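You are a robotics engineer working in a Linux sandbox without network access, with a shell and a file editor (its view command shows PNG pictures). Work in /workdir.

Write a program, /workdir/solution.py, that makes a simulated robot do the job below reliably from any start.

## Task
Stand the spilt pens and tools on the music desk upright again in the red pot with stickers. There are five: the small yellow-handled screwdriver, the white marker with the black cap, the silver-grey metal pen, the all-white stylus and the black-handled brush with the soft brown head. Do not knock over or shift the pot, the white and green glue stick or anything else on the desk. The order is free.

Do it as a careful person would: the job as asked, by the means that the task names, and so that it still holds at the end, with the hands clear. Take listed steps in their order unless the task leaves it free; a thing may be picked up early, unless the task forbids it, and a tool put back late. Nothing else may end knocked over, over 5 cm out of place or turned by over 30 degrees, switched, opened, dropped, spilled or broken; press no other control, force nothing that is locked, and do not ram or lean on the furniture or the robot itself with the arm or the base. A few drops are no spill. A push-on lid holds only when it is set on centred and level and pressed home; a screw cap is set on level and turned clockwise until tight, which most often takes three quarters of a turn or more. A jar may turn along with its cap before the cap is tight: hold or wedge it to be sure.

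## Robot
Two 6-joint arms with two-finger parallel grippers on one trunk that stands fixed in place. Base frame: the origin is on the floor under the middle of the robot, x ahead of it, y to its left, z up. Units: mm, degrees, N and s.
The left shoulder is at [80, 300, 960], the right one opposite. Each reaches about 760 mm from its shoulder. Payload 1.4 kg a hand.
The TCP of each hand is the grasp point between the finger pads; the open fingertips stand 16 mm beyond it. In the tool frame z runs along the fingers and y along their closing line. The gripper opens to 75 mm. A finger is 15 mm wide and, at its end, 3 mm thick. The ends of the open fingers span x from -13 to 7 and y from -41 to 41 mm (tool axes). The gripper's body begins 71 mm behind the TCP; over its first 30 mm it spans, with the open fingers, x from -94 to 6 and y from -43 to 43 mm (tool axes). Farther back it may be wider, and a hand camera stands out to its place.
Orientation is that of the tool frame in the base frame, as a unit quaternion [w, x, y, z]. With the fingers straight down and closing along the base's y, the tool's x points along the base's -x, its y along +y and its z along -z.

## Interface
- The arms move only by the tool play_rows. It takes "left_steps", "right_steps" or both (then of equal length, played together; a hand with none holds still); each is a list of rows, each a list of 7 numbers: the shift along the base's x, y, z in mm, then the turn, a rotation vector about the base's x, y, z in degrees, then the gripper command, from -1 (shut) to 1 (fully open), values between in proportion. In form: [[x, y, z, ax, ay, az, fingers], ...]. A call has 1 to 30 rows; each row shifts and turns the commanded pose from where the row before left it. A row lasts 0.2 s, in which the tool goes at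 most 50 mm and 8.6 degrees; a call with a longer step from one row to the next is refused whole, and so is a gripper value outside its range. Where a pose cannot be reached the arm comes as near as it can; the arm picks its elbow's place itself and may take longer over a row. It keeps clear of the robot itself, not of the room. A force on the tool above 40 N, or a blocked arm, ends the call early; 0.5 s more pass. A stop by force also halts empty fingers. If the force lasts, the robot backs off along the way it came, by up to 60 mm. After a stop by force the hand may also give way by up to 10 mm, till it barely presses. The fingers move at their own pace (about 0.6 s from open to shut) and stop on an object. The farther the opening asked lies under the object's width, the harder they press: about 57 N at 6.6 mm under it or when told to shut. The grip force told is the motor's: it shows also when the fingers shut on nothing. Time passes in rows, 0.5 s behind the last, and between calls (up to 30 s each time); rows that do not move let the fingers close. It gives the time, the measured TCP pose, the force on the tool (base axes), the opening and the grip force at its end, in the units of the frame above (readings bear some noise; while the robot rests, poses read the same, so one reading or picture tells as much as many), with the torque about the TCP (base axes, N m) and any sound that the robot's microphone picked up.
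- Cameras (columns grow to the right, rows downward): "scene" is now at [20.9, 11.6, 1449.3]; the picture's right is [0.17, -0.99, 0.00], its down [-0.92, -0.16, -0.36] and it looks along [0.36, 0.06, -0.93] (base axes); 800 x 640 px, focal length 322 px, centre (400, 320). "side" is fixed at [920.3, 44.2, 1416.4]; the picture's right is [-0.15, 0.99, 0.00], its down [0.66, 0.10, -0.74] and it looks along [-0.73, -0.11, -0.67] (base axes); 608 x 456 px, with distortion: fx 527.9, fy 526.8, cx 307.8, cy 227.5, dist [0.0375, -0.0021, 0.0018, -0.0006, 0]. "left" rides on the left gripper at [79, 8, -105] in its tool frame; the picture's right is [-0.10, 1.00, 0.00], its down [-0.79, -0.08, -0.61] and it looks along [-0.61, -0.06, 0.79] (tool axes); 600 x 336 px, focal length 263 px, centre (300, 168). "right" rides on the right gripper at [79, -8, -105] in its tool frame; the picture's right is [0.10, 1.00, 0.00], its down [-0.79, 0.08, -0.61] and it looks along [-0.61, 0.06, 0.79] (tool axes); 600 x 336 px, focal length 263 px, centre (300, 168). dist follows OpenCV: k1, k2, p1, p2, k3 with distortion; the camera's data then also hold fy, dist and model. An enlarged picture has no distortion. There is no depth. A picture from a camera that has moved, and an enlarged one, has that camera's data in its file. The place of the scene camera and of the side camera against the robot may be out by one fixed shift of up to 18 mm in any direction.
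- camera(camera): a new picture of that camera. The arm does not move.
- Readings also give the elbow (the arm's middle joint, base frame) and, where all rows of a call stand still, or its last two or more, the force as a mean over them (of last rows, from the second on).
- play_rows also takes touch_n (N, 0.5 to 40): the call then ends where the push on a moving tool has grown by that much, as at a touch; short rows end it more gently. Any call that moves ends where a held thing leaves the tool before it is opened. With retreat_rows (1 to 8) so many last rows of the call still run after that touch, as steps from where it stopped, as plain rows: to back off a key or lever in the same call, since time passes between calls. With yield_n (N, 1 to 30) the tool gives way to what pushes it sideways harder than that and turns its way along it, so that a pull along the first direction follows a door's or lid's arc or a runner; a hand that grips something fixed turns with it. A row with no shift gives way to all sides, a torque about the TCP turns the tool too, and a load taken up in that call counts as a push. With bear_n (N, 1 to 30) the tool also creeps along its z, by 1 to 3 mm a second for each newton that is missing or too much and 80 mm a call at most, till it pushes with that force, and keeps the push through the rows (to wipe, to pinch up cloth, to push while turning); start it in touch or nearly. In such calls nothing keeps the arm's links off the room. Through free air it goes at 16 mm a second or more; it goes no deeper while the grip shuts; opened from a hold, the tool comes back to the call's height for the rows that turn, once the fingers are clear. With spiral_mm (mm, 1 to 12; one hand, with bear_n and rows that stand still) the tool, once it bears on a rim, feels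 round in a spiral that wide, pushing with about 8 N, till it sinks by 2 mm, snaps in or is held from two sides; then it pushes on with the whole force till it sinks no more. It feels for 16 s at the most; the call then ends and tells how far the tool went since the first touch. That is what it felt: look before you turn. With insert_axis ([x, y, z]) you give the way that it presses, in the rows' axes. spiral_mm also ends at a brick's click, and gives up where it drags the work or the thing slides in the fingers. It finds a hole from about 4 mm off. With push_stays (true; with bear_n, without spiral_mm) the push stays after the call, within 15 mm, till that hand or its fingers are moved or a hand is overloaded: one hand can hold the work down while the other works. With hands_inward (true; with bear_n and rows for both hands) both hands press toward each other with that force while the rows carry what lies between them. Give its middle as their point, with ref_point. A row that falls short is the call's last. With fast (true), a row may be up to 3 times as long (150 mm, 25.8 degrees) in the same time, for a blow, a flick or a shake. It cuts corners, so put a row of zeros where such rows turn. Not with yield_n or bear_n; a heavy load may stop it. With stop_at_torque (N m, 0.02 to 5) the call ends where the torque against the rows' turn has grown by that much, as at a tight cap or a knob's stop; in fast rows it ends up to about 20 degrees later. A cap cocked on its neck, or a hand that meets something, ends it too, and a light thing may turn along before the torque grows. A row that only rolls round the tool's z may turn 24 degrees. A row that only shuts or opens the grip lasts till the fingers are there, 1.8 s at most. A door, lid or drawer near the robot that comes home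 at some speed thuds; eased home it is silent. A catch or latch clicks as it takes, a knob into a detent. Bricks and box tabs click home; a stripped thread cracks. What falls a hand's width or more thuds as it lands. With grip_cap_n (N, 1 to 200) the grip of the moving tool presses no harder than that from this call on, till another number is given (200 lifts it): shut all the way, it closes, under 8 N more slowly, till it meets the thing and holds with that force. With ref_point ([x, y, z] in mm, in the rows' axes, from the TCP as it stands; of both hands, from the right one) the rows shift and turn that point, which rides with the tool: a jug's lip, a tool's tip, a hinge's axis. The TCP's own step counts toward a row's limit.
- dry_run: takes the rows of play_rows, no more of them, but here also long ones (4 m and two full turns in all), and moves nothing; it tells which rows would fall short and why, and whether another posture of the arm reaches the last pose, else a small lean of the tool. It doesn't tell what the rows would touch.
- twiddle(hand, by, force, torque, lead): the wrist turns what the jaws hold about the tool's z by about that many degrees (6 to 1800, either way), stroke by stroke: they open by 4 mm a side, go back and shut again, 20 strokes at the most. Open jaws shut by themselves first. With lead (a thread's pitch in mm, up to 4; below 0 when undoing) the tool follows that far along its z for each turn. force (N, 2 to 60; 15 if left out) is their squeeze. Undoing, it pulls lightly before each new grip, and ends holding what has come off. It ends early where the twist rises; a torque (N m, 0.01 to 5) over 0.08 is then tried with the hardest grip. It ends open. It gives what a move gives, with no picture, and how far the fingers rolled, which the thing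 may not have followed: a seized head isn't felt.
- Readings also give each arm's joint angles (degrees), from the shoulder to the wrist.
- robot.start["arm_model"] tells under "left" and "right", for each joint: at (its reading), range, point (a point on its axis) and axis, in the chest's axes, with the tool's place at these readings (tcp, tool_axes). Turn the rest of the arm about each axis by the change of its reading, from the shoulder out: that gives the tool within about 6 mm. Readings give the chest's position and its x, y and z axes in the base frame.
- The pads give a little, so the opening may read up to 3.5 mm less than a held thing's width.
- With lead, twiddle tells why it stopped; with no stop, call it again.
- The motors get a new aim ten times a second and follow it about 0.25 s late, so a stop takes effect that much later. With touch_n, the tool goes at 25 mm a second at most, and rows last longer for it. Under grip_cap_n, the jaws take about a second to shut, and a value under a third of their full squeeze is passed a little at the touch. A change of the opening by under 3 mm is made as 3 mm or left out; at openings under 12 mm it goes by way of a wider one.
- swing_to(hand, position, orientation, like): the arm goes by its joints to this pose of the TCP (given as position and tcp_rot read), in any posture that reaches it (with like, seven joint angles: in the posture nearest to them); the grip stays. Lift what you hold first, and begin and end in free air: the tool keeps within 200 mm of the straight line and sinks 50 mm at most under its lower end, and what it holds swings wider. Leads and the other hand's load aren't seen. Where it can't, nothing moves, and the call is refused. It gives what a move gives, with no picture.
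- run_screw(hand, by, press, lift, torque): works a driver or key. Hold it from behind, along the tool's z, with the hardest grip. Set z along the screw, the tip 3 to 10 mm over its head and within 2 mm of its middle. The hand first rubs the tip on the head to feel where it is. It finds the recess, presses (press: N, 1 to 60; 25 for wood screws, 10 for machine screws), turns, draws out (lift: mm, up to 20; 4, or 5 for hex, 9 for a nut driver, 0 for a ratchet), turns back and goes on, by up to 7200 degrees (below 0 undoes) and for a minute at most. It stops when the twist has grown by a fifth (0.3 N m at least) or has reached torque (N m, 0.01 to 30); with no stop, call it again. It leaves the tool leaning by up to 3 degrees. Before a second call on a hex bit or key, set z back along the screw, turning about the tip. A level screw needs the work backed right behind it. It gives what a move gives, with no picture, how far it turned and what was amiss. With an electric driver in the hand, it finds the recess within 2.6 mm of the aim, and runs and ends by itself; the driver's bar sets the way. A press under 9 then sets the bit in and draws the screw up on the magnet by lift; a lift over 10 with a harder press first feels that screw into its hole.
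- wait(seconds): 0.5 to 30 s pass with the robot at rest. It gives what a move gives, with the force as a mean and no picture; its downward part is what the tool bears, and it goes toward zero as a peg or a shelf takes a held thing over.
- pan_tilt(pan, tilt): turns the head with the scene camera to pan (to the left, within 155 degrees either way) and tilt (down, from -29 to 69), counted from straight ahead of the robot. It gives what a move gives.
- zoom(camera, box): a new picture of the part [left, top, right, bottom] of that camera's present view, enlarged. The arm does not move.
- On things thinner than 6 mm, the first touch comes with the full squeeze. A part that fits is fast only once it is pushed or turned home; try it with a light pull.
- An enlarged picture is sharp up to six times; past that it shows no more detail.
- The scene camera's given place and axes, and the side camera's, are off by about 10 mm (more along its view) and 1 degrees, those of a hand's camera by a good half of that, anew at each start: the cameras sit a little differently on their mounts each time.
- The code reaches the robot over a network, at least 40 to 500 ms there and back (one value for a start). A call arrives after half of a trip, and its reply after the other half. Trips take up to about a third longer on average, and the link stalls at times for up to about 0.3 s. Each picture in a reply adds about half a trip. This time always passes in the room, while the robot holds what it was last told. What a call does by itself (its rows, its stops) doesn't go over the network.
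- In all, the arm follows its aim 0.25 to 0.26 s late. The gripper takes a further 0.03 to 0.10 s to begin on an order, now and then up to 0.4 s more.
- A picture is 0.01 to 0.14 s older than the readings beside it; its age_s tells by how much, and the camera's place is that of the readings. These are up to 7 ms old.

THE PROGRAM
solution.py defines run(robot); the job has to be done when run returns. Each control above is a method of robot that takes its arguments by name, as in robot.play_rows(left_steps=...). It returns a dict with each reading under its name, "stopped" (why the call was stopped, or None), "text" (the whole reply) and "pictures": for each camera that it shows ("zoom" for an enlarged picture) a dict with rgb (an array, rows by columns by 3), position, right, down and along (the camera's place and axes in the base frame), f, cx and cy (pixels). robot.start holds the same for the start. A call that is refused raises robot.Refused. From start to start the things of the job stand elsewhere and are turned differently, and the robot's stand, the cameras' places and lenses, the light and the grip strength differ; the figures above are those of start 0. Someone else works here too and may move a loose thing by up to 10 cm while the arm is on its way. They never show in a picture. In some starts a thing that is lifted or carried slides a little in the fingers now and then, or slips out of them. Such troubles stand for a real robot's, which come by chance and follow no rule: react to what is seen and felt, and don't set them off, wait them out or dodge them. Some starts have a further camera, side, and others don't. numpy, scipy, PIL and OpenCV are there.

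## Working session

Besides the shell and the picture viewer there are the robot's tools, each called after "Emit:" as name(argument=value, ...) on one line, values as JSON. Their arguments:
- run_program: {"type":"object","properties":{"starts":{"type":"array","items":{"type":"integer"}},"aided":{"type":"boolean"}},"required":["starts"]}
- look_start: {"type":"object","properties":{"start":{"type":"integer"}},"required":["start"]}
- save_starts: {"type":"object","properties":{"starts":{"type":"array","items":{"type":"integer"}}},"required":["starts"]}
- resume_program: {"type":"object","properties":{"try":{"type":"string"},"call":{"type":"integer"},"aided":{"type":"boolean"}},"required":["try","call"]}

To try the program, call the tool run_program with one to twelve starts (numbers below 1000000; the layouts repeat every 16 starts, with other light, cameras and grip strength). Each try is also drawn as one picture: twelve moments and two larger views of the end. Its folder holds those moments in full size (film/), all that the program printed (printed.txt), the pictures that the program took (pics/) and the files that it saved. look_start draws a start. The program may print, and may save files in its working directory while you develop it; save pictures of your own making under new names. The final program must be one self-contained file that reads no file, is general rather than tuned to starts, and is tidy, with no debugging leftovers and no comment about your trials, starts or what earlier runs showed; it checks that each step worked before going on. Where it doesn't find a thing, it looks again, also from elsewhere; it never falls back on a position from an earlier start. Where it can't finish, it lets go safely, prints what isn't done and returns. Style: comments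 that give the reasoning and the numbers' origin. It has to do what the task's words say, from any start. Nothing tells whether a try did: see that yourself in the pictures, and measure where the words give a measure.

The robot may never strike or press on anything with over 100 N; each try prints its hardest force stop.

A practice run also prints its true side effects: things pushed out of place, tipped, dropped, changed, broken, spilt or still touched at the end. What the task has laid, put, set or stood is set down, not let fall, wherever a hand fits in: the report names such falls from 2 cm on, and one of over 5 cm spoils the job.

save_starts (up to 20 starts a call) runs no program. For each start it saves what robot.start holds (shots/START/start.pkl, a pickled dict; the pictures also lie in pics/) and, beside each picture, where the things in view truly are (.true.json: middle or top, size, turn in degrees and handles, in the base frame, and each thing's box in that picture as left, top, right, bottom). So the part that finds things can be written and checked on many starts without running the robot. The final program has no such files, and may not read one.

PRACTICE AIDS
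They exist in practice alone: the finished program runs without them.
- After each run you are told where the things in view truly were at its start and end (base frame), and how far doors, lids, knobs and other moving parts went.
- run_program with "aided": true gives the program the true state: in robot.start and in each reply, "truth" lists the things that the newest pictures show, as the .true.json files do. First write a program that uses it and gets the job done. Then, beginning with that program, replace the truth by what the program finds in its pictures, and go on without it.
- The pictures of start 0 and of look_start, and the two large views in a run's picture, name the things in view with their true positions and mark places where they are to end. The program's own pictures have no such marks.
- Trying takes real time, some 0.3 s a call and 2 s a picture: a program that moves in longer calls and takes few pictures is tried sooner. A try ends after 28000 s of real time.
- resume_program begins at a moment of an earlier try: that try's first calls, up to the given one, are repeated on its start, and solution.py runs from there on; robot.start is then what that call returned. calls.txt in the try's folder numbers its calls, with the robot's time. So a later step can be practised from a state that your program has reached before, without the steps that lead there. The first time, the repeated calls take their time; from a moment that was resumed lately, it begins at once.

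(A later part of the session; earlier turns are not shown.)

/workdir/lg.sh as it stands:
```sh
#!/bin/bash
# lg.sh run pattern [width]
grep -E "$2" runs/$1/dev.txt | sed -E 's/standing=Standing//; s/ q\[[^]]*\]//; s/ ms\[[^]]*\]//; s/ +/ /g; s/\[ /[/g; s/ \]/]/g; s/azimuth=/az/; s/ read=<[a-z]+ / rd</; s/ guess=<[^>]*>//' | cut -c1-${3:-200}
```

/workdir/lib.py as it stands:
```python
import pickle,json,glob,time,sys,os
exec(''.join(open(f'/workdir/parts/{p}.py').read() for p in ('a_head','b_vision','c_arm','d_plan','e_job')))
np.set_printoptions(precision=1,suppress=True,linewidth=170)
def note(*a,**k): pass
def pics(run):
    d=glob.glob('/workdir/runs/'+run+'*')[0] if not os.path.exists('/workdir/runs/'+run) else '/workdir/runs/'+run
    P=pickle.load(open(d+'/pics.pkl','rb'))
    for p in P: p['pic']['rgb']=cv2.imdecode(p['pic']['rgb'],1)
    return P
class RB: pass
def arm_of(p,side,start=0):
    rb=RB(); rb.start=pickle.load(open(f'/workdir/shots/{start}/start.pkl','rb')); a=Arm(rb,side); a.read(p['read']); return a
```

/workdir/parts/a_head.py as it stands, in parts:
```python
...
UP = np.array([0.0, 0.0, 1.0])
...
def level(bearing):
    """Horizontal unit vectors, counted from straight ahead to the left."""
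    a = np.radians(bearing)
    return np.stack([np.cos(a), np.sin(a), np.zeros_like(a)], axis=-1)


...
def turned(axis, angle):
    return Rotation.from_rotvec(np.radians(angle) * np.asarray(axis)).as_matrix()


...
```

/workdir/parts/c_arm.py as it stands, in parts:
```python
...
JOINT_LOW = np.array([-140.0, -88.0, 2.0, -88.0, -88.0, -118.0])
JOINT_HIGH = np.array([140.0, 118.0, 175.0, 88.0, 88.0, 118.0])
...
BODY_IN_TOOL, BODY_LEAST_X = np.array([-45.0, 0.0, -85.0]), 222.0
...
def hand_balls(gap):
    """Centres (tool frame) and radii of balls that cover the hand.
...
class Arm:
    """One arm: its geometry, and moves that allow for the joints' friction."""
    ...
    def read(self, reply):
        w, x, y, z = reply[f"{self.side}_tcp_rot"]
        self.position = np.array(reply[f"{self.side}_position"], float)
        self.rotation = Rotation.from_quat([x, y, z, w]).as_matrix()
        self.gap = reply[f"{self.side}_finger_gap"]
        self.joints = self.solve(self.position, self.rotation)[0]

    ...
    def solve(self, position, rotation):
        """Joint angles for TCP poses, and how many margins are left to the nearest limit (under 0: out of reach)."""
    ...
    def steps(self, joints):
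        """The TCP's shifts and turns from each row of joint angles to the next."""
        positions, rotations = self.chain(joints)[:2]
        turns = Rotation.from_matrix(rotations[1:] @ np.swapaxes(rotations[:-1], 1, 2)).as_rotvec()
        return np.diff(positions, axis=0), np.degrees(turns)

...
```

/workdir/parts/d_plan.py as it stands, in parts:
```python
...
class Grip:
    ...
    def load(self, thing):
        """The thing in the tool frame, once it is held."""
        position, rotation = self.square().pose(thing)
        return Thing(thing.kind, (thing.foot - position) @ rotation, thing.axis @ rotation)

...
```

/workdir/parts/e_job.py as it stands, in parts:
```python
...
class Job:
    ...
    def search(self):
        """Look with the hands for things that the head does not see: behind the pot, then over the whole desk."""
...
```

Emit:
run_program(starts=[67,83,99,115,38,39], aided=true)

```text
start 67: the program ran to its end; ended at 600 s after 306 calls; force stops 0; side effects: none; picture: runs/023_start67/film.png
truly, at the start (base frame, mm): make-up brush middle [491.0, 29.0, 766.0], turned -169.0 degrees; pen pot middle [381.0, -112.0, 805.0], turned 158.0 degrees; small screwdriver middle [245.0, -140.0, 756.0], turned -90.0 degrees; fine marker middle [270.0, 60.0, 756.0], turned -90.0 degrees; steel pen middle [247.0, 35.0, 755.0], turned -90.0 degrees; stylus middle [243.0, -17.0, 754.0], turned -90.0 degrees; keypad slash key middle [352.0, 311.0, 777.0], slid to -0.0 (shut 0.0, open 4.0); keypad star key middle [352.0, 293.0, 777.0], slid to -0.0 (shut 0.0, open 4.0); keypad number-lock key middle [352.0, 330.0, 777.0], slid to -0.0 (shut 0.0, open 4.0); keypad minus key middle [352.0, 274.0, 777.0], slid to -0.0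 (shut 0.0, open 4.0); pause key middle [379.0, 354.0, 777.0], slid to -0.0 (shut 0.0, open 4.0); keypad eight key middle [333.0, 312.0, 777.0], slid to -0.0 (shut 0.0, open 4.0); keypad nine key middle [333.0, 293.0, 777.0], slid to -0.0 (shut 0.0, open 4.0); page-up key middle [352.0, 354.0, 777.0], slid to -0.0 (shut 0.0, open 4.0); keypad seven key middle [333.0, 331.0, 777.0], slid to -0.0 (shut 0.0, open 4.0); scroll key middle [379.0, 373.0, 777.0], slid to -0.0 (shut 0.0, open 4.0)
truly, at the end (base frame, mm): make-up brush middle [369.0, -107.0, 837.0], turned -16.0 degrees; pen pot middle [369.0, -115.0, 805.0], turned 162.0 degrees; small screwdriver middle [245.0, -140.0, 756.0], turned -90.0 degrees; fine marker middle [383.0, -125.0, 820.0], turned -126.0 degrees; steel pen middle [381.0, -111.0, 821.0], turned -83.0 degrees; stylus middle [369.0, -119.0, 812.0], turned -46.0 degrees; keypad star key middle [352.0, 293.0, 777.0], slid to -0.0 (shut 0.0, open 4.0); keypad slash key middle [352.0, 311.0, 777.0], slid to -0.0 (shut 0.0, open 4.0); keypad minus key middle [352.0, 274.0, 777.0], slid to -0.0 (shut 0.0, open 4.0); keypad number-lock key middle [352.0, 330.0, 777.0], slid to -0.0 (shut 0.0, open 4.0); pause key middle [379.0, 354.0, 777.0], slid to -0.0 (shut 0.0, open 4.0); keypad nine key middle [333.0, 293.0, 777.0], slid to -0.0 (shut 0.0, open 4.0); keypad eight key middle [333.0, 312.0, 777.0], slid to -0.0 (shut 0.0, open 4.0); page-up key middle [352.0, 354.0, 777.0], slid to -0.0 (shut 0.0, open 4.0); keypad seven key middle [333.0, 331.0, 777.0], slid to -0.0 (shut 0.0, open 4.0); scroll key middle [379.0, 373.0, 777.0], slid to -0.0 (shut 0.0, open 4.0)
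truly, parts that move: keypad slash key slides from 0 (shut) to 4 (open) mm: -0 at the start, -0 to -0 on the way, -0 at the end; keypad star key slides from 0 (shut) to 4 (open) mm: -0 at the start, -0 to -0 on the way, -0 at the end; keypad number-lock key slides from 0 (shut) to 4 (open) mm: -0 at the start, -0 to -0 on the way, -0 at the end; keypad minus key slides from 0 (shut) to 4 (open) mm: -0 at the start, -0 to -0 on the way, -0 at the end; pause key slides from 0 (shut) to 4 (open) mm: -0 at the start, -0 to -0 on the way, -0 at the end; keypad eight key slides from 0 (shut) to 4 (open) mm: -0 at the start, -0 to -0 on the way, -0 at the end; keypad nine key slides from 0 (shut) to 4 (open) mm: -0 at the start, -0 to -0 on the way, -0 at the end; page-up key slides from 0 (shut) to 4 (open) mm: -0 at the start, -0 to -0 on the way, -0 at the end
screwdriver: the fingers do not meet the desk where it should be
screwdriver: the right arm stopped: it fell short
screwdriver: it is no longer under the fingers
screwdriver: the right arm stopped: it fell short
screwdriver: the fingers do not meet the desk where it should be
screwdriver: the right arm stopped: it fell short
Giving up: no hand has room to take what is left
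Not in the pot: screwdriver

start 83: the program ran to its end; ended at 624 s after 391 calls; force stops 0; side effects: none; picture: runs/023_start83/film.png
truly, at the start (base frame, mm): make-up brush middle [491.0, 29.0, 766.0], turned -169.0 degrees; pen pot middle [381.0, -112.0, 805.0], turned 158.0 degrees; small screwdriver middle [245.0, -140.0, 756.0], turned -90.0 degrees; fine marker middle [270.0, 60.0, 756.0], turned -90.0 degrees; steel pen middle [247.0, 35.0, 755.0], turned -90.0 degrees; stylus middle [243.0, -17.0, 754.0], turned -90.0 degrees; keypad slash key middle [352.0, 311.0, 777.0], slid to -0.0 (shut 0.0, open 4.0); keypad star key middle [352.0, 293.0, 777.0], slid to -0.0 (shut 0.0, open 4.0); keypad number-lock key middle [352.0, 330.0, 777.0], slid to -0.0 (shut 0.0, open 4.0); keypad minus key middle [352.0, 274.0, 777.0], slid to -0.0 (shut 0.0, open 4.0); pause key middle [379.0, 354.0, 777.0], slid to -0.0 (shut 0.0, open 4.0); keypad eight key middle [333.0, 312.0, 777.0], slid to -0.0 (shut 0.0, open 4.0); keypad nine key middle [333.0, 293.0, 777.0], slid to -0.0 (shut 0.0, open 4.0); page-up key middle [352.0, 354.0, 777.0], slid to -0.0 (shut 0.0, open 4.0); keypad seven key middle [333.0, 331.0, 777.0], slid to -0.0 (shut 0.0, open 4.0); scroll key middle [379.0, 373.0, 777.0], slid to -0.0 (shut 0.0, open 4.0)
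truly, at the end (base frame, mm): make-up brush middle [390.0, -136.0, 834.0], turned 1.0 degrees; pen pot middle [385.0, -115.0, 805.0], turned 159.0 degrees; small screwdriver middle [388.0, -92.0, 813.0], turned 135.0 degrees; fine marker middle [392.0, -104.0, 817.0], turned -127.0 degrees; steel pen middle [401.0, -130.0, 822.0], turned -41.0 degrees; stylus middle [388.0, -113.0, 811.0], turned 158.0 degrees; keypad star key middle [352.0, 293.0, 777.0], slid to -0.0 (shut 0.0, open 4.0); keypad slash key middle [352.0, 311.0, 777.0], slid to -0.0 (shut 0.0, open 4.0); keypad minus key middle [352.0, 274.0, 777.0], slid to -0.0 (shut 0.0, open 4.0); keypad number-lock key middle [352.0, 330.0, 777.0], slid to -0.0 (shut 0.0, open 4.0); pause key middle [379.0, 354.0, 777.0], slid to -0.0 (shut 0.0, open 4.0); keypad nine key middle [333.0, 293.0, 777.0], slid to -0.0 (shut 0.0, open 4.0); keypad eight key middle [333.0, 312.0, 777.0], slid to -0.0 (shut 0.0, open 4.0); page-up key middle [352.0, 354.0, 777.0], slid to -0.0 (shut 0.0, open 4.0); keypad seven key middle [333.0, 331.0, 777.0], slid to -0.0 (shut 0.0, open 4.0); scroll key middle [379.0, 373.0, 777.0], slid to -0.0 (shut 0.0, open 4.0)
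truly, parts that move: keypad slash key slides from 0 (shut) to 4 (open) mm: -0 at the start, -0 to -0 on the way, -0 at the end; keypad star key slides from 0 (shut) to 4 (open) mm: -0 at the start, -0 to -0 on the way, -0 at the end; keypad number-lock key slides from 0 (shut) to 4 (open) mm: -0 at the start, -0 to -0 on the way, -0 at the end; keypad minus key slides from 0 (shut) to 4 (open) mm: -0 at the start, -0 to -0 on the way, -0 at the end; pause key slides from 0 (shut) to 4 (open) mm: -0 at the start, -0 to -0 on the way, -0 at the end; keypad eight key slides from 0 (shut) to 4 (open) mm: -0 at the start, -0 to -0 on the way, -0 at the end; keypad nine key slides from 0 (shut) to 4 (open) mm: -0 at the start, -0 to -0 on the way, -0 at the end; page-up key slides from 0 (shut) to 4 (open) mm: -0 at the start, -0 to -0 on the way, -0 at the end
stylus: the fingers missed it
screwdriver: it is no longer under the fingers
All five stand in the pot.

start 99: the program ran to its end; ended at 561 s after 296 calls; force stops 0; side effects: none; picture: runs/023_start99/film.png
truly, at the start (base frame, mm): make-up brush middle [491.0, 29.0, 766.0], turned -169.0 degrees; pen pot middle [381.0, -112.0, 805.0], turned 158.0 degrees; small screwdriver middle [245.0, -140.0, 756.0], turned -90.0 degrees; fine marker middle [270.0, 60.0, 756.0], turned -90.0 degrees; steel pen middle [247.0, 35.0, 755.0], turned -90.0 degrees; stylus middle [243.0, -17.0, 754.0], turned -90.0 degrees; keypad slash key middle [352.0, 311.0, 777.0], slid to -0.0 (shut 0.0, open 4.0); keypad star key middle [352.0, 293.0, 777.0], slid to -0.0 (shut 0.0, open 4.0); keypad number-lock key middle [352.0, 330.0, 777.0], slid to -0.0 (shut 0.0, open 4.0); keypad minus key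 middle [352.0, 274.0, 777.0], slid to -0.0 (shut 0.0, open 4.0); pause key middle [379.0, 354.0, 777.0], slid to -0.0 (shut 0.0, open 4.0); keypad eight key middle [333.0, 312.0, 777.0], slid to -0.0 (shut 0.0, open 4.0); keypad nine key middle [333.0, 293.0, 777.0], slid to -0.0 (shut 0.0, open 4.0); page-up key middle [352.0, 354.0, 777.0], slid to -0.0 (shut 0.0, open 4.0); keypad seven key middle [333.0, 331.0, 777.0], slid to -0.0 (shut 0.0, open 4.0); scroll key middle [379.0, 373.0, 777.0], slid to -0.0 (shut 0.0, open 4.0)
truly, at the end (base frame, mm): make-up brush middle [385.0, -132.0, 832.0], turned -12.0 degrees; pen pot middle [382.0, -112.0, 805.0], turned 159.0 degrees; small screwdriver middle [384.0, -89.0, 814.0], turned -152.0 degrees; fine marker middle [397.0, -107.0, 820.0], turned -130.0 degrees; steel pen middle [390.0, -99.0, 820.0], turned -63.0 degrees; stylus middle [392.0, -117.0, 814.0], turned 23.0 degrees; keypad slash key middle [352.0, 311.0, 777.0], slid to -0.0 (shut 0.0, open 4.0); keypad star key middle [352.0, 293.0, 777.0], slid to -0.0 (shut 0.0, open 4.0); keypad number-lock key middle [352.0, 330.0, 777.0], slid to -0.0 (shut 0.0, open 4.0); keypad minus key middle [352.0, 274.0, 777.0], slid to -0.0 (shut 0.0, open 4.0); pause key middle [379.0, 354.0, 777.0], slid to -0.0 (shut 0.0, open 4.0); keypad eight key middle [333.0, 312.0, 777.0], slid to -0.0 (shut 0.0, open 4.0); keypad nine key middle [333.0, 293.0, 777.0], slid to -0.0 (shut 0.0, open 4.0); page-up key middle [352.0, 354.0, 777.0], slid to -0.0 (shut 0.0, open 4.0); keypad seven key middle [333.0, 331.0, 777.0], slid to -0.0 (shut 0.0, open 4.0); scroll key middle [379.0, 373.0, 777.0], slid to -0.0 (shut 0.0, open 4.0)
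truly, parts that move: keypad slash key slides from 0 (shut) to 4 (open) mm: -0 at the start, -0 to -0 on the way, -0 at the end; keypad star key slides from 0 (shut) to 4 (open) mm: -0 at the start, -0 to -0 on the way, -0 at the end; keypad number-lock key slides from 0 (shut) to 4 (open) mm: -0 at the start, -0 to -0 on the way, -0 at the end; keypad minus key slides from 0 (shut) to 4 (open) mm: -0 at the start, -0 to -0 on the way, -0 at the end; pause key slides from 0 (shut) to 4 (open) mm: -0 at the start, -0 to -0 on the way, -0 at the end; keypad eight key slides from 0 (shut) to 4 (open) mm: -0 at the start, -0 to -0 on the way, -0 at the end; keypad nine key slides from 0 (shut) to 4 (open) mm: -0 at the start, -0 to -0 on the way, -0 at the end; page-up key slides from 0 (shut) to 4 (open) mm: -0 at the start, -0 to -0 on the way, -0 at the end
screwdriver: the right arm stopped: it fell short
All five stand in the pot.

start 115: the program ran to its end; ended at 497 s after 309 calls; force stops 0; side effects: none; picture: runs/023_start115/film.png
truly, at the start (base frame, mm): make-up brush middle [491.0, 29.0, 766.0], turned -169.0 degrees; pen pot middle [381.0, -112.0, 805.0], turned 158.0 degrees; small screwdriver middle [245.0, -140.0, 756.0], turned -90.0 degrees; fine marker middle [270.0, 60.0, 756.0], turned -90.0 degrees; steel pen middle [247.0, 35.0, 755.0], turned -90.0 degrees; stylus middle [243.0, -17.0, 754.0], turned -90.0 degrees; keypad slash key middle [352.0, 311.0, 777.0], slid to -0.0 (shut 0.0, open 4.0); keypad star key middle [352.0, 293.0, 777.0], slid to -0.0 (shut 0.0, open 4.0); keypad number-lock key middle [352.0, 330.0, 777.0], slid to -0.0 (shut 0.0, open 4.0); pause key middle [379.0, 354.0, 777.0],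 slid to -0.0 (shut 0.0, open 4.0); keypad minus key middle [352.0, 274.0, 777.0], slid to -0.0 (shut 0.0, open 4.0); keypad eight key middle [333.0, 312.0, 777.0], slid to -0.0 (shut 0.0, open 4.0); keypad nine key middle [333.0, 293.0, 777.0], slid to -0.0 (shut 0.0, open 4.0); page-up key middle [352.0, 354.0, 777.0], slid to -0.0 (shut 0.0, open 4.0); keypad seven key middle [333.0, 331.0, 777.0], slid to -0.0 (shut 0.0, open 4.0); scroll key middle [379.0, 373.0, 777.0], slid to -0.0 (shut 0.0, open 4.0)
truly, at the end (base frame, mm): make-up brush middle [384.0, -132.0, 835.0], turned -9.0 degrees; pen pot middle [381.0, -112.0, 805.0], turned 158.0 degrees; small screwdriver middle [382.0, -112.0, 810.0], turned -66.0 degrees; fine marker middle [397.0, -130.0, 820.0], turned -39.0 degrees; steel pen middle [392.0, -92.0, 822.0], turned -65.0 degrees; stylus middle [384.0, -102.0, 812.0], turned -78.0 degrees; keypad star key middle [352.0, 293.0, 777.0], slid to -0.0 (shut 0.0, open 4.0); keypad slash key middle [352.0, 311.0, 777.0], slid to -0.0 (shut 0.0, open 4.0); keypad minus key middle [352.0, 274.0, 777.0], slid to -0.0 (shut 0.0, open 4.0); keypad number-lock key middle [352.0, 330.0, 777.0], slid to -0.0 (shut 0.0, open 4.0); pause key middle [379.0, 354.0, 777.0], slid to -0.0 (shut 0.0, open 4.0); keypad nine key middle [333.0, 293.0, 777.0], slid to -0.0 (shut 0.0, open 4.0); keypad eight key middle [333.0, 312.0, 777.0], slid to -0.0 (shut 0.0, open 4.0); page-up key middle [352.0, 354.0, 777.0], slid to -0.0 (shut 0.0, open 4.0); keypad seven key middle [333.0, 331.0, 777.0], slid to -0.0 (shut 0.0, open 4.0); scroll key middle [379.0, 373.0, 777.0], slid to -0.0 (shut 0.0, open 4.0)
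truly, parts that move: keypad slash key slides from 0 (shut) to 4 (open) mm: -0 at the start, -0 to -0 on the way, -0 at the end; keypad star key slides from 0 (shut) to 4 (open) mm: -0 at the start, -0 to -0 on the way, -0 at the end; keypad number-lock key slides from 0 (shut) to 4 (open) mm: -0 at the start, -0 to -0 on the way, -0 at the end; pause key slides from 0 (shut) to 4 (open) mm: -0 at the start, -0 to -0 on the way, -0 at the end; keypad minus key slides from 0 (shut) to 4 (open) mm: -0 at the start, -0 to -0 on the way, -0 at the end; keypad eight key slides from 0 (shut) to 4 (open) mm: -0 at the start, -0 to -0 on the way, -0 at the end; keypad nine key slides from 0 (shut) to 4 (open) mm: -0 at the start, -0 to -0 on the way, -0 at the end; page-up key slides from 0 (shut) to 4 (open) mm: -0 at the start, -0 to -0 on the way, -0 at the end
All five stand in the pot.

start 38: the program ran to its end; ended at 424 s after 265 calls; force stops 0; side effects: none; picture: runs/023_start38/film.png
truly, at the start (base frame, mm): make-up brush middle [525.0, 85.0, 766.0], turned 170.0 degrees; pen pot middle [565.0, -102.0, 805.0], turned 83.0 degrees; small screwdriver middle [295.0, -90.0, 756.0], turned -90.0 degrees; fine marker middle [320.0, 110.0, 756.0], turned -90.0 degrees; steel pen middle [297.0, 85.0, 755.0], turned -90.0 degrees; stylus middle [293.0, 33.0, 754.0], turned -90.0 degrees; mouse main button middle [394.0, 285.0, 776.0], slid to -0.0 (shut 0.0, open 1.0); keypad minus key middle [402.0, 324.0, 777.0], slid to -0.0 (shut 0.0, open 4.0); mouse wheel middle [398.0, 269.0, 776.0], turned to -0.0 degrees (shut 0.0, open 360.0); keypad plus key middle [373.0, 324.0, 777.0], slid to -0.0 (shut 0.0, open 4.0); keypad star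 key middle [402.0, 343.0, 777.0], slid to -0.0 (shut 0.0, open 4.0); keypad nine key middle [383.0, 343.0, 777.0], slid to -0.0 (shut 0.0, open 4.0); mouse menu button middle [402.0, 253.0, 776.0], slid to -0.0 (shut 0.0, open 1.0); keypad six key middle [364.0, 343.0, 777.0], slid to -0.0 (shut 0.0, open 4.0); keypad slash key middle [402.0, 361.0, 777.0], slid to -0.0 (shut 0.0, open 4.0); keypad eight key middle [383.0, 362.0, 777.0], slid to -0.0 (shut 0.0, open 4.0)
truly, at the end (base frame, mm): make-up brush middle [571.0, -112.0, 837.0], turned 40.0 degrees; pen pot middle [565.0, -102.0, 805.0], turned 83.0 degrees; small screwdriver middle [566.0, -98.0, 810.0], turned -54.0 degrees; fine marker middle [583.0, -107.0, 821.0], turned -131.0 degrees; steel pen middle [573.0, -79.0, 823.0], turned -172.0 degrees; stylus middle [570.0, -88.0, 813.0], turned -104.0 degrees; mouse main button middle [394.0, 285.0, 776.0], slid to -0.0 (shut 0.0, open 1.0); keypad minus key middle [402.0, 324.0, 777.0], slid to -0.0 (shut 0.0, open 4.0); keypad plus key middle [373.0, 324.0, 777.0], slid to -0.0 (shut 0.0, open 4.0); mouse wheel middle [398.0, 269.0, 776.0], turned to -0.0 degrees (shut 0.0, open 360.0); keypad star key middle [402.0, 343.0, 777.0], slid to -0.0 (shut 0.0, open 4.0); keypad nine key middle [383.0, 343.0, 777.0], slid to -0.0 (shut 0.0, open 4.0); mouse menu button middle [402.0, 253.0, 776.0], slid to -0.0 (shut 0.0, open 1.0); keypad six key middle [364.0, 343.0, 777.0], slid to -0.0 (shut 0.0, open 4.0); keypad slash key middle [402.0, 361.0, 777.0], slid to -0.0 (shut 0.0, open 4.0); keypad eight key middle [383.0, 362.0, 777.0], slid to -0.0 (shut 0.0, open 4.0)
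truly, parts that move: mouse main button slides from 0 (shut) to 1 (open) mm: -0 at the start, -0 to -0 on the way, -0 at the end; keypad minus key slides from 0 (shut) to 4 (open) mm: -0 at the start, -0 to -0 on the way, -0 at the end; mouse wheel turns from 0 (shut) to 360 (open) degrees: -0 at the start, -0 to -0 on the way, -0 at the end; keypad plus key slides from 0 (shut) to 4 (open) mm: -0 at the start, -0 to -0 on the way, -0 at the end; keypad star key slides from 0 (shut) to 4 (open) mm: -0 at the start, -0 to -0 on the way, -0 at the end; keypad nine key slides from 0 (shut) to 4 (open) mm: -0 at the start, -0 to -0 on the way, -0 at the end; mouse menu button slides from 0 (shut) to 1 (open) mm: -0 at the start, -0 to -0 on the way, -0 at the end; keypad six key slides from 0 (shut) to 4 (open) mm: -0 at the start, -0 to -0 on the way, -0 at the end
All five stand in the pot.

start 39: the program ran to its end; ended at 401 s after 258 calls; force stops 0; side effects: none; picture: runs/023_start39/film.png
truly, at the start (base frame, mm): make-up brush middle [435.0, 101.0, 766.0], turned 91.0 degrees; pen pot middle [535.0, -67.0, 805.0], turned 22.0 degrees; small screwdriver middle [295.0, -90.0, 756.0], turned -90.0 degrees; fine marker middle [320.0, 110.0, 756.0], turned -90.0 degrees; steel pen middle [297.0, 85.0, 755.0], turned -90.0 degrees; stylus middle [293.0, 33.0, 754.0], turned -90.0 degrees; mouse main button middle [394.0, 285.0, 776.0], slid to -0.0 (shut 0.0, open 1.0); keypad minus key middle [402.0, 324.0, 777.0], slid to -0.0 (shut 0.0, open 4.0); mouse wheel middle [398.0, 269.0, 776.0], turned to -0.0 degrees (shut 0.0, open 360.0); keypad plus key middle [373.0, 324.0, 777.0], slid to -0.0 (shut 0.0, open 4.0); keypad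 star key middle [402.0, 343.0, 777.0], slid to -0.0 (shut 0.0, open 4.0); keypad nine key middle [383.0, 343.0, 777.0], slid to -0.0 (shut 0.0, open 4.0); mouse menu button middle [402.0, 253.0, 776.0], slid to -0.0 (shut 0.0, open 1.0); keypad six key middle [364.0, 343.0, 777.0], slid to -0.0 (shut 0.0, open 4.0); keypad slash key middle [402.0, 361.0, 777.0], slid to -0.0 (shut 0.0, open 4.0); keypad eight key middle [383.0, 362.0, 777.0], slid to -0.0 (shut 0.0, open 4.0)
truly, at the end (base frame, mm): make-up brush middle [540.0, -80.0, 837.0], turned 28.0 degrees; pen pot middle [535.0, -67.0, 805.0], turned 22.0 degrees; small screwdriver middle [536.0, -65.0, 809.0], turned -54.0 degrees; fine marker middle [553.0, -75.0, 821.0], turned -125.0 degrees; steel pen middle [545.0, -46.0, 822.0], turned -120.0 degrees; stylus middle [539.0, -55.0, 812.0], turned -113.0 degrees; mouse main button middle [394.0, 285.0, 776.0], slid to -0.0 (shut 0.0, open 1.0); keypad minus key middle [402.0, 324.0, 777.0], slid to -0.0 (shut 0.0, open 4.0); mouse wheel middle [398.0, 269.0, 776.0], turned to -0.0 degrees (shut 0.0, open 360.0); keypad plus key middle [373.0, 324.0, 777.0], slid to -0.0 (shut 0.0, open 4.0); keypad star key middle [402.0, 343.0, 777.0], slid to -0.0 (shut 0.0, open 4.0); keypad nine key middle [383.0, 343.0, 777.0], slid to -0.0 (shut 0.0, open 4.0); mouse menu button middle [402.0, 253.0, 776.0], slid to -0.0 (shut 0.0, open 1.0); keypad six key middle [364.0, 343.0, 777.0], slid to -0.0 (shut 0.0, open 4.0); keypad slash key middle [402.0, 361.0, 777.0], slid to -0.0 (shut 0.0, open 4.0); keypad eight key middle [383.0, 362.0, 777.0], slid to -0.0 (shut 0.0, open 4.0)
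truly, parts that move: mouse main button slides from 0 (shut) to 1 (open) mm: -0 at the start, -0 to -0 on the way, -0 at the end; keypad minus key slides from 0 (shut) to 4 (open) mm: -0 at the start, -0 to -0 on the way, -0 at the end; mouse wheel turns from 0 (shut) to 360 (open) degrees: -0 at the start, -0 to -0 on the way, -0 at the end; keypad plus key slides from 0 (shut) to 4 (open) mm: -0 at the start, -0 to -0 on the way, -0 at the end; keypad star key slides from 0 (shut) to 4 (open) mm: -0 at the start, -0 to -0 on the way, -0 at the end; keypad nine key slides from 0 (shut) to 4 (open) mm: -0 at the start, -0 to -0 on the way, -0 at the end; mouse menu button slides from 0 (shut) to 1 (open) mm: -0 at the start, -0 to -0 on the way, -0 at the end; keypad six key slides from 0 (shut) to 4 (open) mm: -0 at the start, -0 to -0 on the way, -0 at the end
All five stand in the pot.
```

```bash
cd /workdir && ./lg.sh 023_start67 "shifts|choice|setback|TRUE POT|!!" 190; echo; grep -E "hover|sight|down" runs/023_start67/dev.txt | head -22 | sed -E 's/ +/ /g; s/ guess=<[^>]*>//' | cut -c1-190
```

```text
 TRUE POT 381,-112
#7 t19 shifts shift=[-27. 24. 0.] support=2.17
#13 t39 shifts shift=[-3. 12. 0.] support=1.51
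#16 t44 choice thing=<marke foot[215.2 63. 756.] b0.5 z0.00> grip=<l f0 at123 a10 r0 p6> place=None merit=0.96
#60 t116 choice thing=<metal foot[190.8 37. 755.] b1.0 z0.00> grip=<r f0 at127 a10 r0 p10> place=None merit=1.33
#102 t187 choice thing=<stylu foot[194.5 -13.9 754.5] b-0.4 z0.00> grip=<r f0 at119 a10 r8 p10> place=None merit=0.94
 TRUE POT 372,-114; marke 7,-10 t31 f753; pen 9,6 t32 f753; stylu -13,-3 t18 f789
 TRUE POT 369,-115; marke 6,-10 t31 f753; pen 8,5 t32 f753; stylu -11,-9 t18 f771
#146 t262 choice thing=<screw foot[196.7 -139.3 756.] b0.1 z0.00> grip=<r f1 at60 a-25 r0 p9> place=<screw foot[296.8 22.8 756.] b-105.0 z0.00> merit=0.24
#156 t287 setback trouble=the fingers do not meet the desk where it should be arm=r p[238.4 -125.5 791.6] gap67.9
#162 t298 choice thing=<screw foot[196.8 -139.2 756.] b-0.1 z0.00> grip=<r f1 at36 a0 r0 p9> place=<screw foot[296.8 22.8 756.] b-105.0 z0.00> merit=0.17
#169 t321 setback trouble=the right arm stopped: it fell short arm=r p[263.7 -118.5 811.4] gap67.9
#175 t331 choice thing=<brush foot[597.5 49.9 762.] b-169.2 z0.00> grip=<l f0 at82 a10 r0 p9> place=<brush foot[258.8 -61.2 762.] b45.0 z0.00> merit=0.16
#201 t387 choice thing=<brush foot[246.6 -69.7 762.] b44.5 z0.00> grip=<r f0 at112 a10 r0 p10> place=None merit=0.45
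#245 t460 choice thing=<screw foot[196.6 -139. 756.] b-0.3 z0.00> grip=<r f1 at60 a-25 r0 p9> place=<screw foot[316.8 82.8 756.] b-105.0 z0.00> merit=-0.05
#256 t483 setback trouble=it is no longer under the fingers arm=r p[244.4 -123.4 785.] gap67.9
#262 t494 choice thing=<screw foot[196.7 -139. 756.] b-0.3 z0.00> grip=<r f1 at36 a0 r0 p9> place=<screw foot[316.8 82.8 756.] b-105.0 z0.00> merit=-0.13
#269 t515 setback trouble=the right arm stopped: it fell short arm=r p[263.3 -120.7 810.6] gap67.9
#275 t525 choice thing=<screw foot[196.7 -139.1 756.] b-0.3 z0.00> grip=<r f1 at60 a-25 r0 p9> place=<screw foot[316.8 82.8 756.] b-105.0 z0.00> merit=-0.36
#285 t548 setback trouble=the fingers do not meet the desk where it should be arm=r p[241. -124.5 787.3] gap67.9
#291 t559 choice thing=<screw foot[196.9 -139.2 756.] b-0.1 z0.00> grip=<r f1 at36 a0 r0 p9> place=<screw foot[316.8 82.8 756.] b-105.0 z0.00> merit=-0.43
#298 t579 setback trouble=the right arm stopped: it fell short arm=r p[264.1 -119.1 811.7] gap67.9

#19 t61 hover d006 arm=l p[335.6 78.1 834.8] gap22.9 ms[-3. 12.] q[-33. 40. 86. 62. -5. -33.] thing=<marke foot[201.6 69.4 756. ] b-0.5 z0.00> score=1.00
#22 t64 sight d007 arm=l p[325.5 68.4 796.4] gap22.9 ms[-13.6 4.1] q[-34. 44. 90. 55. -6. -33.] thing=<marke foot[201.9 66.1 756. ] b-1.3 z0.00> score=1.00
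#24 t66 sight d008 arm=l p[328.3 62.9 783.9] gap22.9 ms[-13.6 4.1] q[-35. 46. 89. 53. -6. -33.] thing=<marke foot[200.5 62.9 756. ] b-0.2 z0.00> score=1.00
#25 t68 down lag=-1.82 sunk=15.70 height=4.00 arm=l p[321.9 63.9 768.2] gap22.9 ms[-13.6 4.1] q[-35. 47. 91. 51. -6. -34.]
#26 t69 down lag=0.88 sunk=1.30 height=0.00 arm=l p[323.5 64.8 766.9] gap22.9 ms[-13.6 4.1] q[-35. 48. 90. 51. -6. -34.]
#27 t70 down lag=4.58 sunk=0.30 height=-4.00 arm=l p[322.7 63.3 766.6] gap23.2 ms[-13.6 4.1] q[-35. 48. 90. 51. -6. -34.]
#29 t71 sight d009 arm=l p[322.1 64.1 767.3] gap22.9 ms[-13.6 4.1] q[-35. 48. 90. 51. -6. -34.] thing=<marke foot[200.8 62. 757.3] b-0.3 z0.00> score=1.00
#37 t87 down lag=-1.18 sunk=10.00 height=116.42 arm=l p[ 395.7 -105.6 998.3] gap9.3 ms[-13.6 4.1] q[-48. 14. 113. -18. -6. -9.]
#38 t88 down lag=-2.37 sunk=10.00 height=107.60 arm=l p[ 394.4 -105.4 988.3] gap9.3 ms[-13.6 4.1] q[-48. 14. 115. -20. -6. -9.]
#39 t89 down lag=-1.15 sunk=7.60 height=98.78 arm=l p[ 393.2 -105. 980.7] gap9.3 ms[-13.6 4.1] q[-48. 15. 116. -23. -6. -10.]
#40 t90 down lag=-2.14 sunk=9.80 height=89.97 arm=l p[ 392.2 -105.1 970.9] gap9.3 ms[-13.6 4.1] q[-48. 16. 117. -24. -5. -9.]
#41 t91 down lag=-2.22 sunk=8.90 height=81.15 arm=l p[ 390.8 -105.2 962. ] gap9.3 ms[-13.6 4.1] q[-48. 17. 119. -27. -5. -9.]
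#42 t92 down lag=-2.30 sunk=8.90 height=72.34 arm=l p[ 389.1 -104.9 953.1] gap9.3 ms[-13.6 4.1] q[-48. 18. 120. -29. -5. -10.]
#43 t94 down lag=-1.89 sunk=8.40 height=63.52 arm=l p[ 388.4 -105.6 944.7] gap9.3 ms[-13.6 4.1] q[-49. 19. 121. -31. -5. -10.]
#44 t95 down lag=-2.07 sunk=9.00 height=54.70 arm=l p[ 386.7 -105. 935.7] gap9.3 ms[-13.6 4.1] q[-49. 20. 122. -33. -5. -10.]
#45 t96 down lag=-1.56 sunk=8.30 height=45.89 arm=l p[ 385.8 -104.4 927.4] gap9.3 ms[-13.6 4.1] q[-49. 21. 123. -35. -5. -10.]
#46 t97 down lag=-2.44 sunk=9.70 height=37.07 arm=l p[ 383.5 -103.9 917.7] gap9.3 ms[-13.6 4.1] q[-49. 22. 124. -37. -5. -10.]
#47 t98 down lag=0.17 sunk=6.20 height=28.26 arm=l p[ 383.9 -105.7 911.5] gap9.3 ms[-13.6 4.1] q[-49. 23. 124. -38. -5. -10.]
#50 t102 down lag=-1.26 sunk=9.80 height=25.62 arm=l p[ 383.6 -104.9 903.7] gap9.3 ms[-13.6 4.1] q[-49. 24. 125. -40. -4. -10.]
#51 t103 down lag=-2.62 sunk=9.90 height=17.08 arm=l p[ 382.3 -104.1 893.8] gap9.3 ms[-13.6 4.1] q[-49. 26. 126. -43. -4. -10.]
#52 t104 down lag=-0.28 sunk=6.20 height=8.54 arm=l p[ 382. -105.6 887.6] gap9.3 ms[-13.6 4.1] q[-49. 27. 126. -44. -4. -10.]
#53 t105 down lag=-1.44 sunk=9.70 height=0.00 arm=l p[ 380.1 -104.5 877.9] gap9.3 ms[-13.6 4.1] q[-49. 28. 127. -46. -4. -10.]
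```

```bash
cd /workdir && for s in 83 99 115; do echo == $s; grep -B2 -E "setback" runs/023_start$s/dev.txt | sed -E 's/ +/ /g; s/ guess=<[^>]*>//' | cut -c1-200; ./lg.sh 023_start$s "choice.*screw" 200; done
```

```text
== 83
#127 t207 sight d030 arm=r p[288.6 -1. 773.4] gap29.2 ms[26.1 16.7] q[47. 54. 77. 61. 1. 44.] thing=<stylu foot[165.1 -13.1 762. ] b3.5 z0.00> score=1.00
#128 t208 gripped arm=r p[289.5 0. 775.9] gap0.0 ms[26.1 16.7] q[47. 54. 76. 62. 1. 44.] desk_z=7.48 aside=3.23
#128 t208 setback trouble=the fingers missed it arm=r p[289.5 0. 775.9] gap0.0 ms[26.1 16.7] q[47. 54. 76. 62. 1. 44.]
--
#236 t390 hover d053 arm=l p[263.1 -73.4 837.9] gap31.0 ms[40. 5.4] q[-68. 55. 58. 74. 6. 41.] thing=<screw foot[303.8 42.6 756. ] b-107.3 z0.00> score=0.93
#239 t392 sight d054 arm=l p[267.3 -68.9 795.1] gap31.0 ms[46. 8.1] q[-67. 59. 62. 68. 6. 40.] thing=<screw foot[303.8 42.6 756. ] b-107.3 z0.00> score=0.00
#239 t392 setback trouble=it is no longer under the fingers arm=l p[267.3 -68.9 795.1] gap31.0 ms[46. 8.1] q[-67. 59. 62. 68. 6. 40.]
#204 t327 choice thing=<screw foot[144.7 -141.7 756.] b0.2 z0.00> grip=<r f1 at12 a10 r0 p9> place=<screw foot[256.8 22.8 756.] b-105.0 z0.00> merit=0.30
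#233 t376 choice thing=<screw foot[261.2 33.4 756.] b-109.0 z0.00> grip=<l f0 at116 a10 r0 p10> place=None merit=0.94
#245 t402 choice thing=<screw foot[218.8 93.1 756.] b-112.9 z0.00> grip=<r f1 at48 a10 r-8 p10> place=<screw foot[256.8 82.8 756.] b-105.0 z0.00> merit=0.81
#272 t446 choice thing=<screw foot[257.8 83.8 756.] b-109.0 z0.00> grip=<l f0 at116 a10 r8 p10> place=None merit=0.94
== 99
#154 t298 stray stray=0.00
#154 t298 hover d039 arm=r p[ 275.5 -123.2 834.2] gap68.6 ms[-31. 17.9] q[ 54. 14. 127. 41. -10. -80.] thing=<screw foot[ 299. -118.1 756. ] b-175.6 z0.00> score=0.99
#156 t302 setback trouble=the right arm stopped: it fell short arm=r p[ 274. -121.2 827.2] gap68.6 ms[-33. 21.] q[ 55. 15. 128. 39. -10. -82.]
#151 t280 choice thing=<screw foot[202. -140.6 756.] b-0.2 z0.00> grip=<r f1 at24 a10 r0 p9> place=<screw foot[316.8 42.8 756.] b-105.0 z0.00> merit=0.37
#162 t311 choice thing=<screw foot[201.9 -140.6 756.] b-0.2 z0.00> grip=<r f1 at60 a-25 r0 p9> place=<screw foot[316.8 42.8 756.] b-105.0 z0.00> merit=0.31
#186 t362 choice thing=<screw foot[320.2 44.8 756.] b-109.9 z0.00> grip=<l f0 at116 a10 r8 p10> place=None merit=1.01
== 115
#16 t38 choice thing=<screw foot[194.6 -135.2 756.] b0.4 z0.00> grip=<l f1 at24 a10 r8 p10> place=<screw foot[376.3 -7.5 756.] b-150.0 z0.00> merit=0.59
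#42 t90 choice thing=<screw foot[374.5 -2.5 756.] b-151.1 z0.00> grip=<l f1 at12 a0 r8 p10> place=<screw foot[446. 106. 756.] b-135.0 z0.00> merit=0.72
#70 t134 choice thing=<screw foot[454.1 111.3 756.] b-134.9 z0.00> grip=<l f0 at116 a20 r-8 p10> place=None merit=1.07
```

```bash
cd /workdir && cat parts/a_head.py parts/b_vision.py parts/c_arm.py > solution.py && cat >> solution.py <<'EOF'

import re, pickle
def run(robot):
    out=[]
    for side,sgn in (("right",1),("left",-1)):
        arm=Arm(robot,side)
        for h,tilt,y,z in product((0,45,90,112,135,158,180),(-25,0,20),(-125,0),(770,835)):
            x=-level(float(sgn*h)); R=np.stack([x,np.cross(-UP,x),-UP],axis=-1)@turned((0,1,0),tilt)
            xs=np.arange(330,140,-8.0)
            P=np.c_[xs,np.full(len(xs),y),np.full(len(xs),z)]
            J=arm.solve(P,np.broadcast_to(R,(len(P),3,3)))[0]
            ok=((J>JOINT_LOW)&(J<JOINT_HIGH)).all(axis=1)
            if not ok[:6].all(): continue
            lead=np.hstack(arm.steps(np.linspace(arm.joints,J[0],6)))
            rows=np.vstack([lead,np.tile([-8.,0,0,0,0,0],(len(xs)-1,1))])
            try: t=robot.dry_run(**{f"{side}_steps":np.c_[rows,np.ones(len(rows))].tolist()})["text"]
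            except robot.Refused as e: t="REF "+str(e)
            out.append((side,h*sgn,tilt,y,z,R,xs,ok,t))
    pickle.dump(out,open("probe.pkl","wb"))
    print(len(out)); print(out[40][:5],out[40][-1][:600])
EOF
```

```text
(no output)
```

Emit:
run_program(starts=[3], aided=true)

```text
start 3: the program ran to its end; ended at 44 s after 128 calls; force stops 0; side effects: none; picture: runs/024_start3/film.png
truly, at the start (base frame, mm): make-up brush middle [491.0, 29.0, 766.0], turned -169.0 degrees; pen pot middle [381.0, -112.0, 805.0], turned 158.0 degrees; small screwdriver middle [245.0, -140.0, 756.0], turned -90.0 degrees; fine marker middle [270.0, 60.0, 756.0], turned -90.0 degrees; steel pen middle [247.0, 35.0, 755.0], turned -90.0 degrees; stylus middle [243.0, -17.0, 754.0], turned -90.0 degrees; keypad slash key middle [352.0, 311.0, 777.0], slid to -0.0 (shut 0.0, open 4.0); keypad star key middle [352.0, 293.0, 777.0], slid to -0.0 (shut 0.0, open 4.0); keypad number-lock key middle [352.0, 330.0, 777.0], slid to -0.0 (shut 0.0, open 4.0); keypad minus key middle [352.0, 274.0, 777.0], slid to -0.0 (shut 0.0, open 4.0); pause key middle [379.0, 354.0, 777.0], slid to -0.0 (shut 0.0, open 4.0); keypad eight key middle [333.0, 312.0, 777.0], slid to -0.0 (shut 0.0, open 4.0); keypad nine key middle [333.0, 293.0, 777.0], slid to -0.0 (shut 0.0, open 4.0); page-up key middle [352.0, 354.0, 777.0], slid to -0.0 (shut 0.0, open 4.0); keypad seven key middle [333.0, 331.0, 777.0], slid to -0.0 (shut 0.0, open 4.0); scroll key middle [379.0, 373.0, 777.0], slid to -0.0 (shut 0.0, open 4.0)
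truly, at the end (base frame, mm): make-up brush middle [491.0, 29.0, 766.0], turned -169.0 degrees; pen pot middle [381.0, -112.0, 805.0], turned 158.0 degrees; small screwdriver middle [245.0, -140.0, 756.0], turned -90.0 degrees; fine marker middle [270.0, 60.0, 756.0], turned -90.0 degrees; steel pen middle [247.0, 35.0, 755.0], turned -90.0 degrees; stylus middle [243.0, -17.0, 754.0], turned -90.0 degrees; keypad slash key middle [352.0, 311.0, 777.0], slid to -0.0 (shut 0.0, open 4.0); keypad star key middle [352.0, 293.0, 777.0], slid to -0.0 (shut 0.0, open 4.0); keypad number-lock key middle [352.0, 330.0, 777.0], slid to -0.0 (shut 0.0, open 4.0); keypad minus key middle [352.0, 274.0, 777.0], slid to -0.0 (shut 0.0, open 4.0); pause key middle [379.0, 354.0, 777.0], slid to -0.0 (shut 0.0, open 4.0); keypad eight key middle [333.0, 312.0, 777.0], slid to -0.0 (shut 0.0, open 4.0); keypad nine key middle [333.0, 293.0, 777.0], slid to -0.0 (shut 0.0, open 4.0); page-up key middle [352.0, 354.0, 777.0], slid to -0.0 (shut 0.0, open 4.0); keypad seven key middle [333.0, 331.0, 777.0], slid to -0.0 (shut 0.0, open 4.0); scroll key middle [379.0, 373.0, 777.0], slid to -0.0 (shut 0.0, open 4.0)
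truly, parts that move: keypad slash key slides from 0 (shut) to 4 (open) mm: -0 at the start, -0 to -0 on the way, -0 at the end; keypad star key slides from 0 (shut) to 4 (open) mm: -0 at the start, -0 to -0 on the way, -0 at the end; keypad number-lock key slides from 0 (shut) to 4 (open) mm: -0 at the start, -0 to -0 on the way, -0 at the end; keypad minus key slides from 0 (shut) to 4 (open) mm: -0 at the start, -0 to -0 on the way, -0 at the end; pause key slides from 0 (shut) to 4 (open) mm: -0 at the start, -0 to -0 on the way, -0 at the end; keypad eight key slides from 0 (shut) to 4 (open) mm: -0 at the start, -0 to -0 on the way, -0 at the end; keypad nine key slides from 0 (shut) to 4 (open) mm: -0 at the start, -0 to -0 on the way, -0 at the end; page-up key slides from 0 (shut) to 4 (open) mm: -0 at the start, -0 to -0 on the way, -0 at the end
128
('right', 112, 0, 0, 770) right hand would fall short: row 15, 16, 17, 18, 19, 20, 21, 22, 23, 24, 25, 26, 27, 28 (row 15: the arm would meet the robot's body; short by 6.0 mm and 0.0 degrees; no clear posture reaches the last pose from here)
```

```bash
cd /workdir && cat > t28.py <<'EOF'
exec(open('lib.py').read())
import re
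D=pickle.load(open('runs/024_start3/probe.pkl','rb'))
rows=[]
for side,h,tilt,y,z,R,xs,ok,t in D:
    m=re.search(r"\(row (\d+): ([^;]*); short by ([\d.]+) mm and ([\d.]+)",t)
    if not m: continue
    i=int(m[1])-5; 
    if i<0 or i>=len(xs): continue
    x=xs[i]+float(m[3])
    if 'body' in m[2]: rows.append((side,h,tilt,y,z,R,x,float(m[4]),x+(R@BODY_IN_TOOL)[0]-222))
from collections import defaultdict
T=defaultdict(list)
for side,h,tilt,y,z,R,x,a,e in rows: T[(side[0],h)].append(f"t{tilt},{y},{z}:{x:.0f}({e:+.0f})")
for k,v in T.items(): print(k,' '.join(v))
pickle.dump(rows,open('probe_rows.pkl','wb'))
EOF
python3 t28.py
```

```text
('r', 0) t-25,-125,770:309(+92) t-25,-125,835:181(-36) t-25,0,770:309(+92) t-25,0,835:182(-35) t0,-125,770:170(-7) t0,-125,835:170(-7) t0,0,770:170(-7) t0,0,835:170(-7) t20,-125,770:161(+10) t20,-125,835:176(+25) t20,0,770:162(+11) t20,0,835:176(+25)
('r', 45) t-25,-125,770:265(+46) t-25,-125,835:213(-6) t-25,0,770:265(+46) t-25,0,835:212(-7) t0,-125,770:213(+23) t0,-125,835:202(+12) t0,0,770:213(+23) t0,0,835:202(+12) t20,-125,770:198(+26) t20,-125,835:201(+29)
('r', 90) t-25,-125,770:227(+5) t-25,-125,835:215(-7) t-25,0,770:227(+5) t-25,0,835:215(-7) t0,-125,770:227(+5) t0,-125,835:214(-8) t0,0,770:227(+5) t0,0,835:214(-8) t20,-125,770:227(+5) t20,-125,835:227(+5) t20,0,770:227(+5) t20,0,835:227(+5)
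('r', 112) t-25,-125,770:243(+19) t-25,-125,835:214(-10) t-25,0,770:243(+19) t-25,0,835:214(-10) t0,-125,770:257(+18) t0,-125,835:225(-14) t0,0,770:256(+17) t0,0,835:225(-14) t20,-125,770:263(+14) t20,-125,835:261(+12) t20,0,770:263(+14) t20,0,835:261(+12)
('r', 135) t-25,-125,770:249(+24) t-25,-125,835:211(-14) t-25,0,770:250(+25) t-25,0,835:211(-14) t0,-125,770:273(+19) t0,-125,835:227(-27) t0,0,770:273(+19) t0,0,835:227(-27) t20,-125,770:287(+15) t20,-125,835:282(+10) t20,0,770:287(+15) t20,0,835:282(+10)
('r', 158) t-25,0,770:243(+16) t-25,0,835:201(-26) t0,-125,770:274(+10) t0,-125,835:220(-44) t0,0,770:274(+10) t0,0,835:220(-44) t20,-125,770:291(+3) t20,-125,835:286(-2) t20,0,770:291(+3) t20,0,835:286(-2)
('l', 0) t-25,-125,770:308(+91) t-25,-125,835:182(-35) t-25,0,770:309(+92) t-25,0,835:182(-35) t0,-125,770:172(-5) t0,0,770:170(-7) t0,0,835:170(-7) t20,0,770:162(+11) t20,0,835:176(+25)
('l', -45) t-25,-125,770:267(+48) t-25,-125,835:211(-8) t-25,0,770:265(+46) t-25,0,835:212(-7) t0,-125,770:221(+31) t0,0,770:213(+23) t0,0,835:202(+12)
('l', -90) t-25,-125,770:227(+5) t-25,-125,835:215(-7) t-25,0,770:227(+5) t-25,0,835:216(-6) t0,-125,770:231(+9) t0,0,770:227(+5) t0,0,835:214(-8) t20,0,770:227(+5) t20,0,835:227(+5)
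('l', -112) t-25,-125,770:245(+21) t-25,-125,835:214(-10) t-25,0,770:245(+21) t-25,0,835:214(-10) t0,-125,770:257(+18) t0,0,770:257(+18) t0,0,835:225(-14) t20,0,770:263(+14) t20,0,835:261(+12)
('l', -135) t-25,-125,770:249(+24) t-25,-125,835:211(-14) t-25,0,770:250(+25) t-25,0,835:211(-14) t0,-125,770:273(+19) t0,-125,835:227(-27) t0,0,770:273(+19) t0,0,835:227(-27) t20,-125,770:290(+18) t20,0,770:287(+15) t20,0,835:282(+10)
('l', -158) t-25,-125,770:243(+16) t-25,0,770:243(+16) t-25,0,835:201(-26) t0,-125,770:274(+10) t0,-125,835:220(-44) t0,0,770:274(+10) t0,0,835:220(-44) t20,-125,770:291(+3) t20,-125,835:286(-2) t20,0,770:291(+3) t20,0,835:286(-2)
('l', -180) t0,-125,770:260(-7) t0,-125,835:204(-63) t20,-125,770:287(-6) t20,-125,835:271(-22)
```

```bash
cd /workdir && cat > t29.py <<'EOF'
exec(open('lib.py').read())
from scipy.optimize import least_squares
rows=pickle.load(open('probe_rows.pkl','rb'))
C,Rr=hand_balls(75.)
def gap(P,X0,Z0):
    a,b=P[:,0]-X0,P[:,2]-Z0
    return np.hypot(np.maximum(a,0),np.maximum(b,0))+np.minimum(np.maximum(a,b),0)-Rr
def res(p): return np.array([gap(np.array([x,y,z])+C@R.T,p[0],p[1]).min()-p[2] for s,h,t,y,z,R,x,a,e in rows])
for m in (10,15,20,25,30):
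    r=least_squares(lambda p:res([*p,m]),[140,850],loss='soft_l1',f_scale=3); print(m,r.x,np.abs(res([*r.x,m])).mean().round(1))
r=least_squares(res,[140,850,20],loss='soft_l1',f_scale=3); print(r.x)
seen=set()
for (s,h,t,y,z,R,x,a,e),d in zip(rows,res(r.x)):
    if (abs(h),t,z) in seen: continue
    seen.add((abs(h),t,z)); k=np.argmin(gap(np.array([x,y,z])+C@R.T,*r.x[:2]))
    print(f"h{abs(h)} t{t} z{z}: {d:+.0f}@{C[k][0]:.0f},{C[k][2]:.0f}",end=' | ')
EOF
python3 t29.py
```

```text
10 [154.7 857.7] 2.7
15 [150.1 854. ] 2.7
20 [145.5 851.2] 2.8
25 [140.6 848.9] 3.0
30 [135.9 846.4] 3.1
[155.8 858.8   8.7]
h0 t-25 z770: -11@89,-119 | h0 t-25 z835: -1@0,-24 | h0 t0 z770: -3@89,-119 | h0 t0 z835: -2@0,-24 | h0 t20 z770: -13@3,14 | h0 t20 z835: +2@3,14 | h45 t-25 z770: -16@89,-119 | h45 t-25 z835: +3@0,-24 | h45 t0 z770: -3@89,-119 | h45 t0 z835: -1@0,-24 | h45 t20 z770: -1@3,14 | h45 t20 z835: +2@3,14 | h90 t-25 z770: -1@-6,-48 | h90 t-25 z835: -1@0,-24 | h90 t0 z770: -1@-6,-48 | h90 t0 z835: -2@-27,-22 | h90 t20 z770: -1@-6,-48 | h90 t20 z835: -0@-46,-48 | h112 t-25 z770: +1@-82,-62 | h112 t-25 z835: -2@-27,-22 | h112 t0 z770: +2@-82,-62 | h112 t0 z835: +2@-27,-22 | h112 t20 z770: +2@-82,-62 | h112 t20 z835: +1@-82,-62 | h135 t-25 z770: +2@-82,-62 | h135 t-25 z835: -1@-27,-22 | h135 t0 z770: +2@-82,-62 | h135 t0 z835: +3@-46,-48 | h135 t20 z770: +4@-82,-62 | h135 t20 z835: +0@-82,-62 | h158 t-25 z770: +2@-82,-62 | h158 t-25 z835: +1@-27,-22 | h158 t0 z770: +1@-82,-62 | h158 t0 z835: +3@-46,-48 | h158 t20 z770: +1@-82,-108 | h158 t20 z835: -1@-82,-62 | h180 t0 z770: -1@-80,-82 | h180 t0 z835: +3@-46,-48 | h180 t20 z770: -12@-82,-108 | h180 t20 z835: -4@-82,-62 | 
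```

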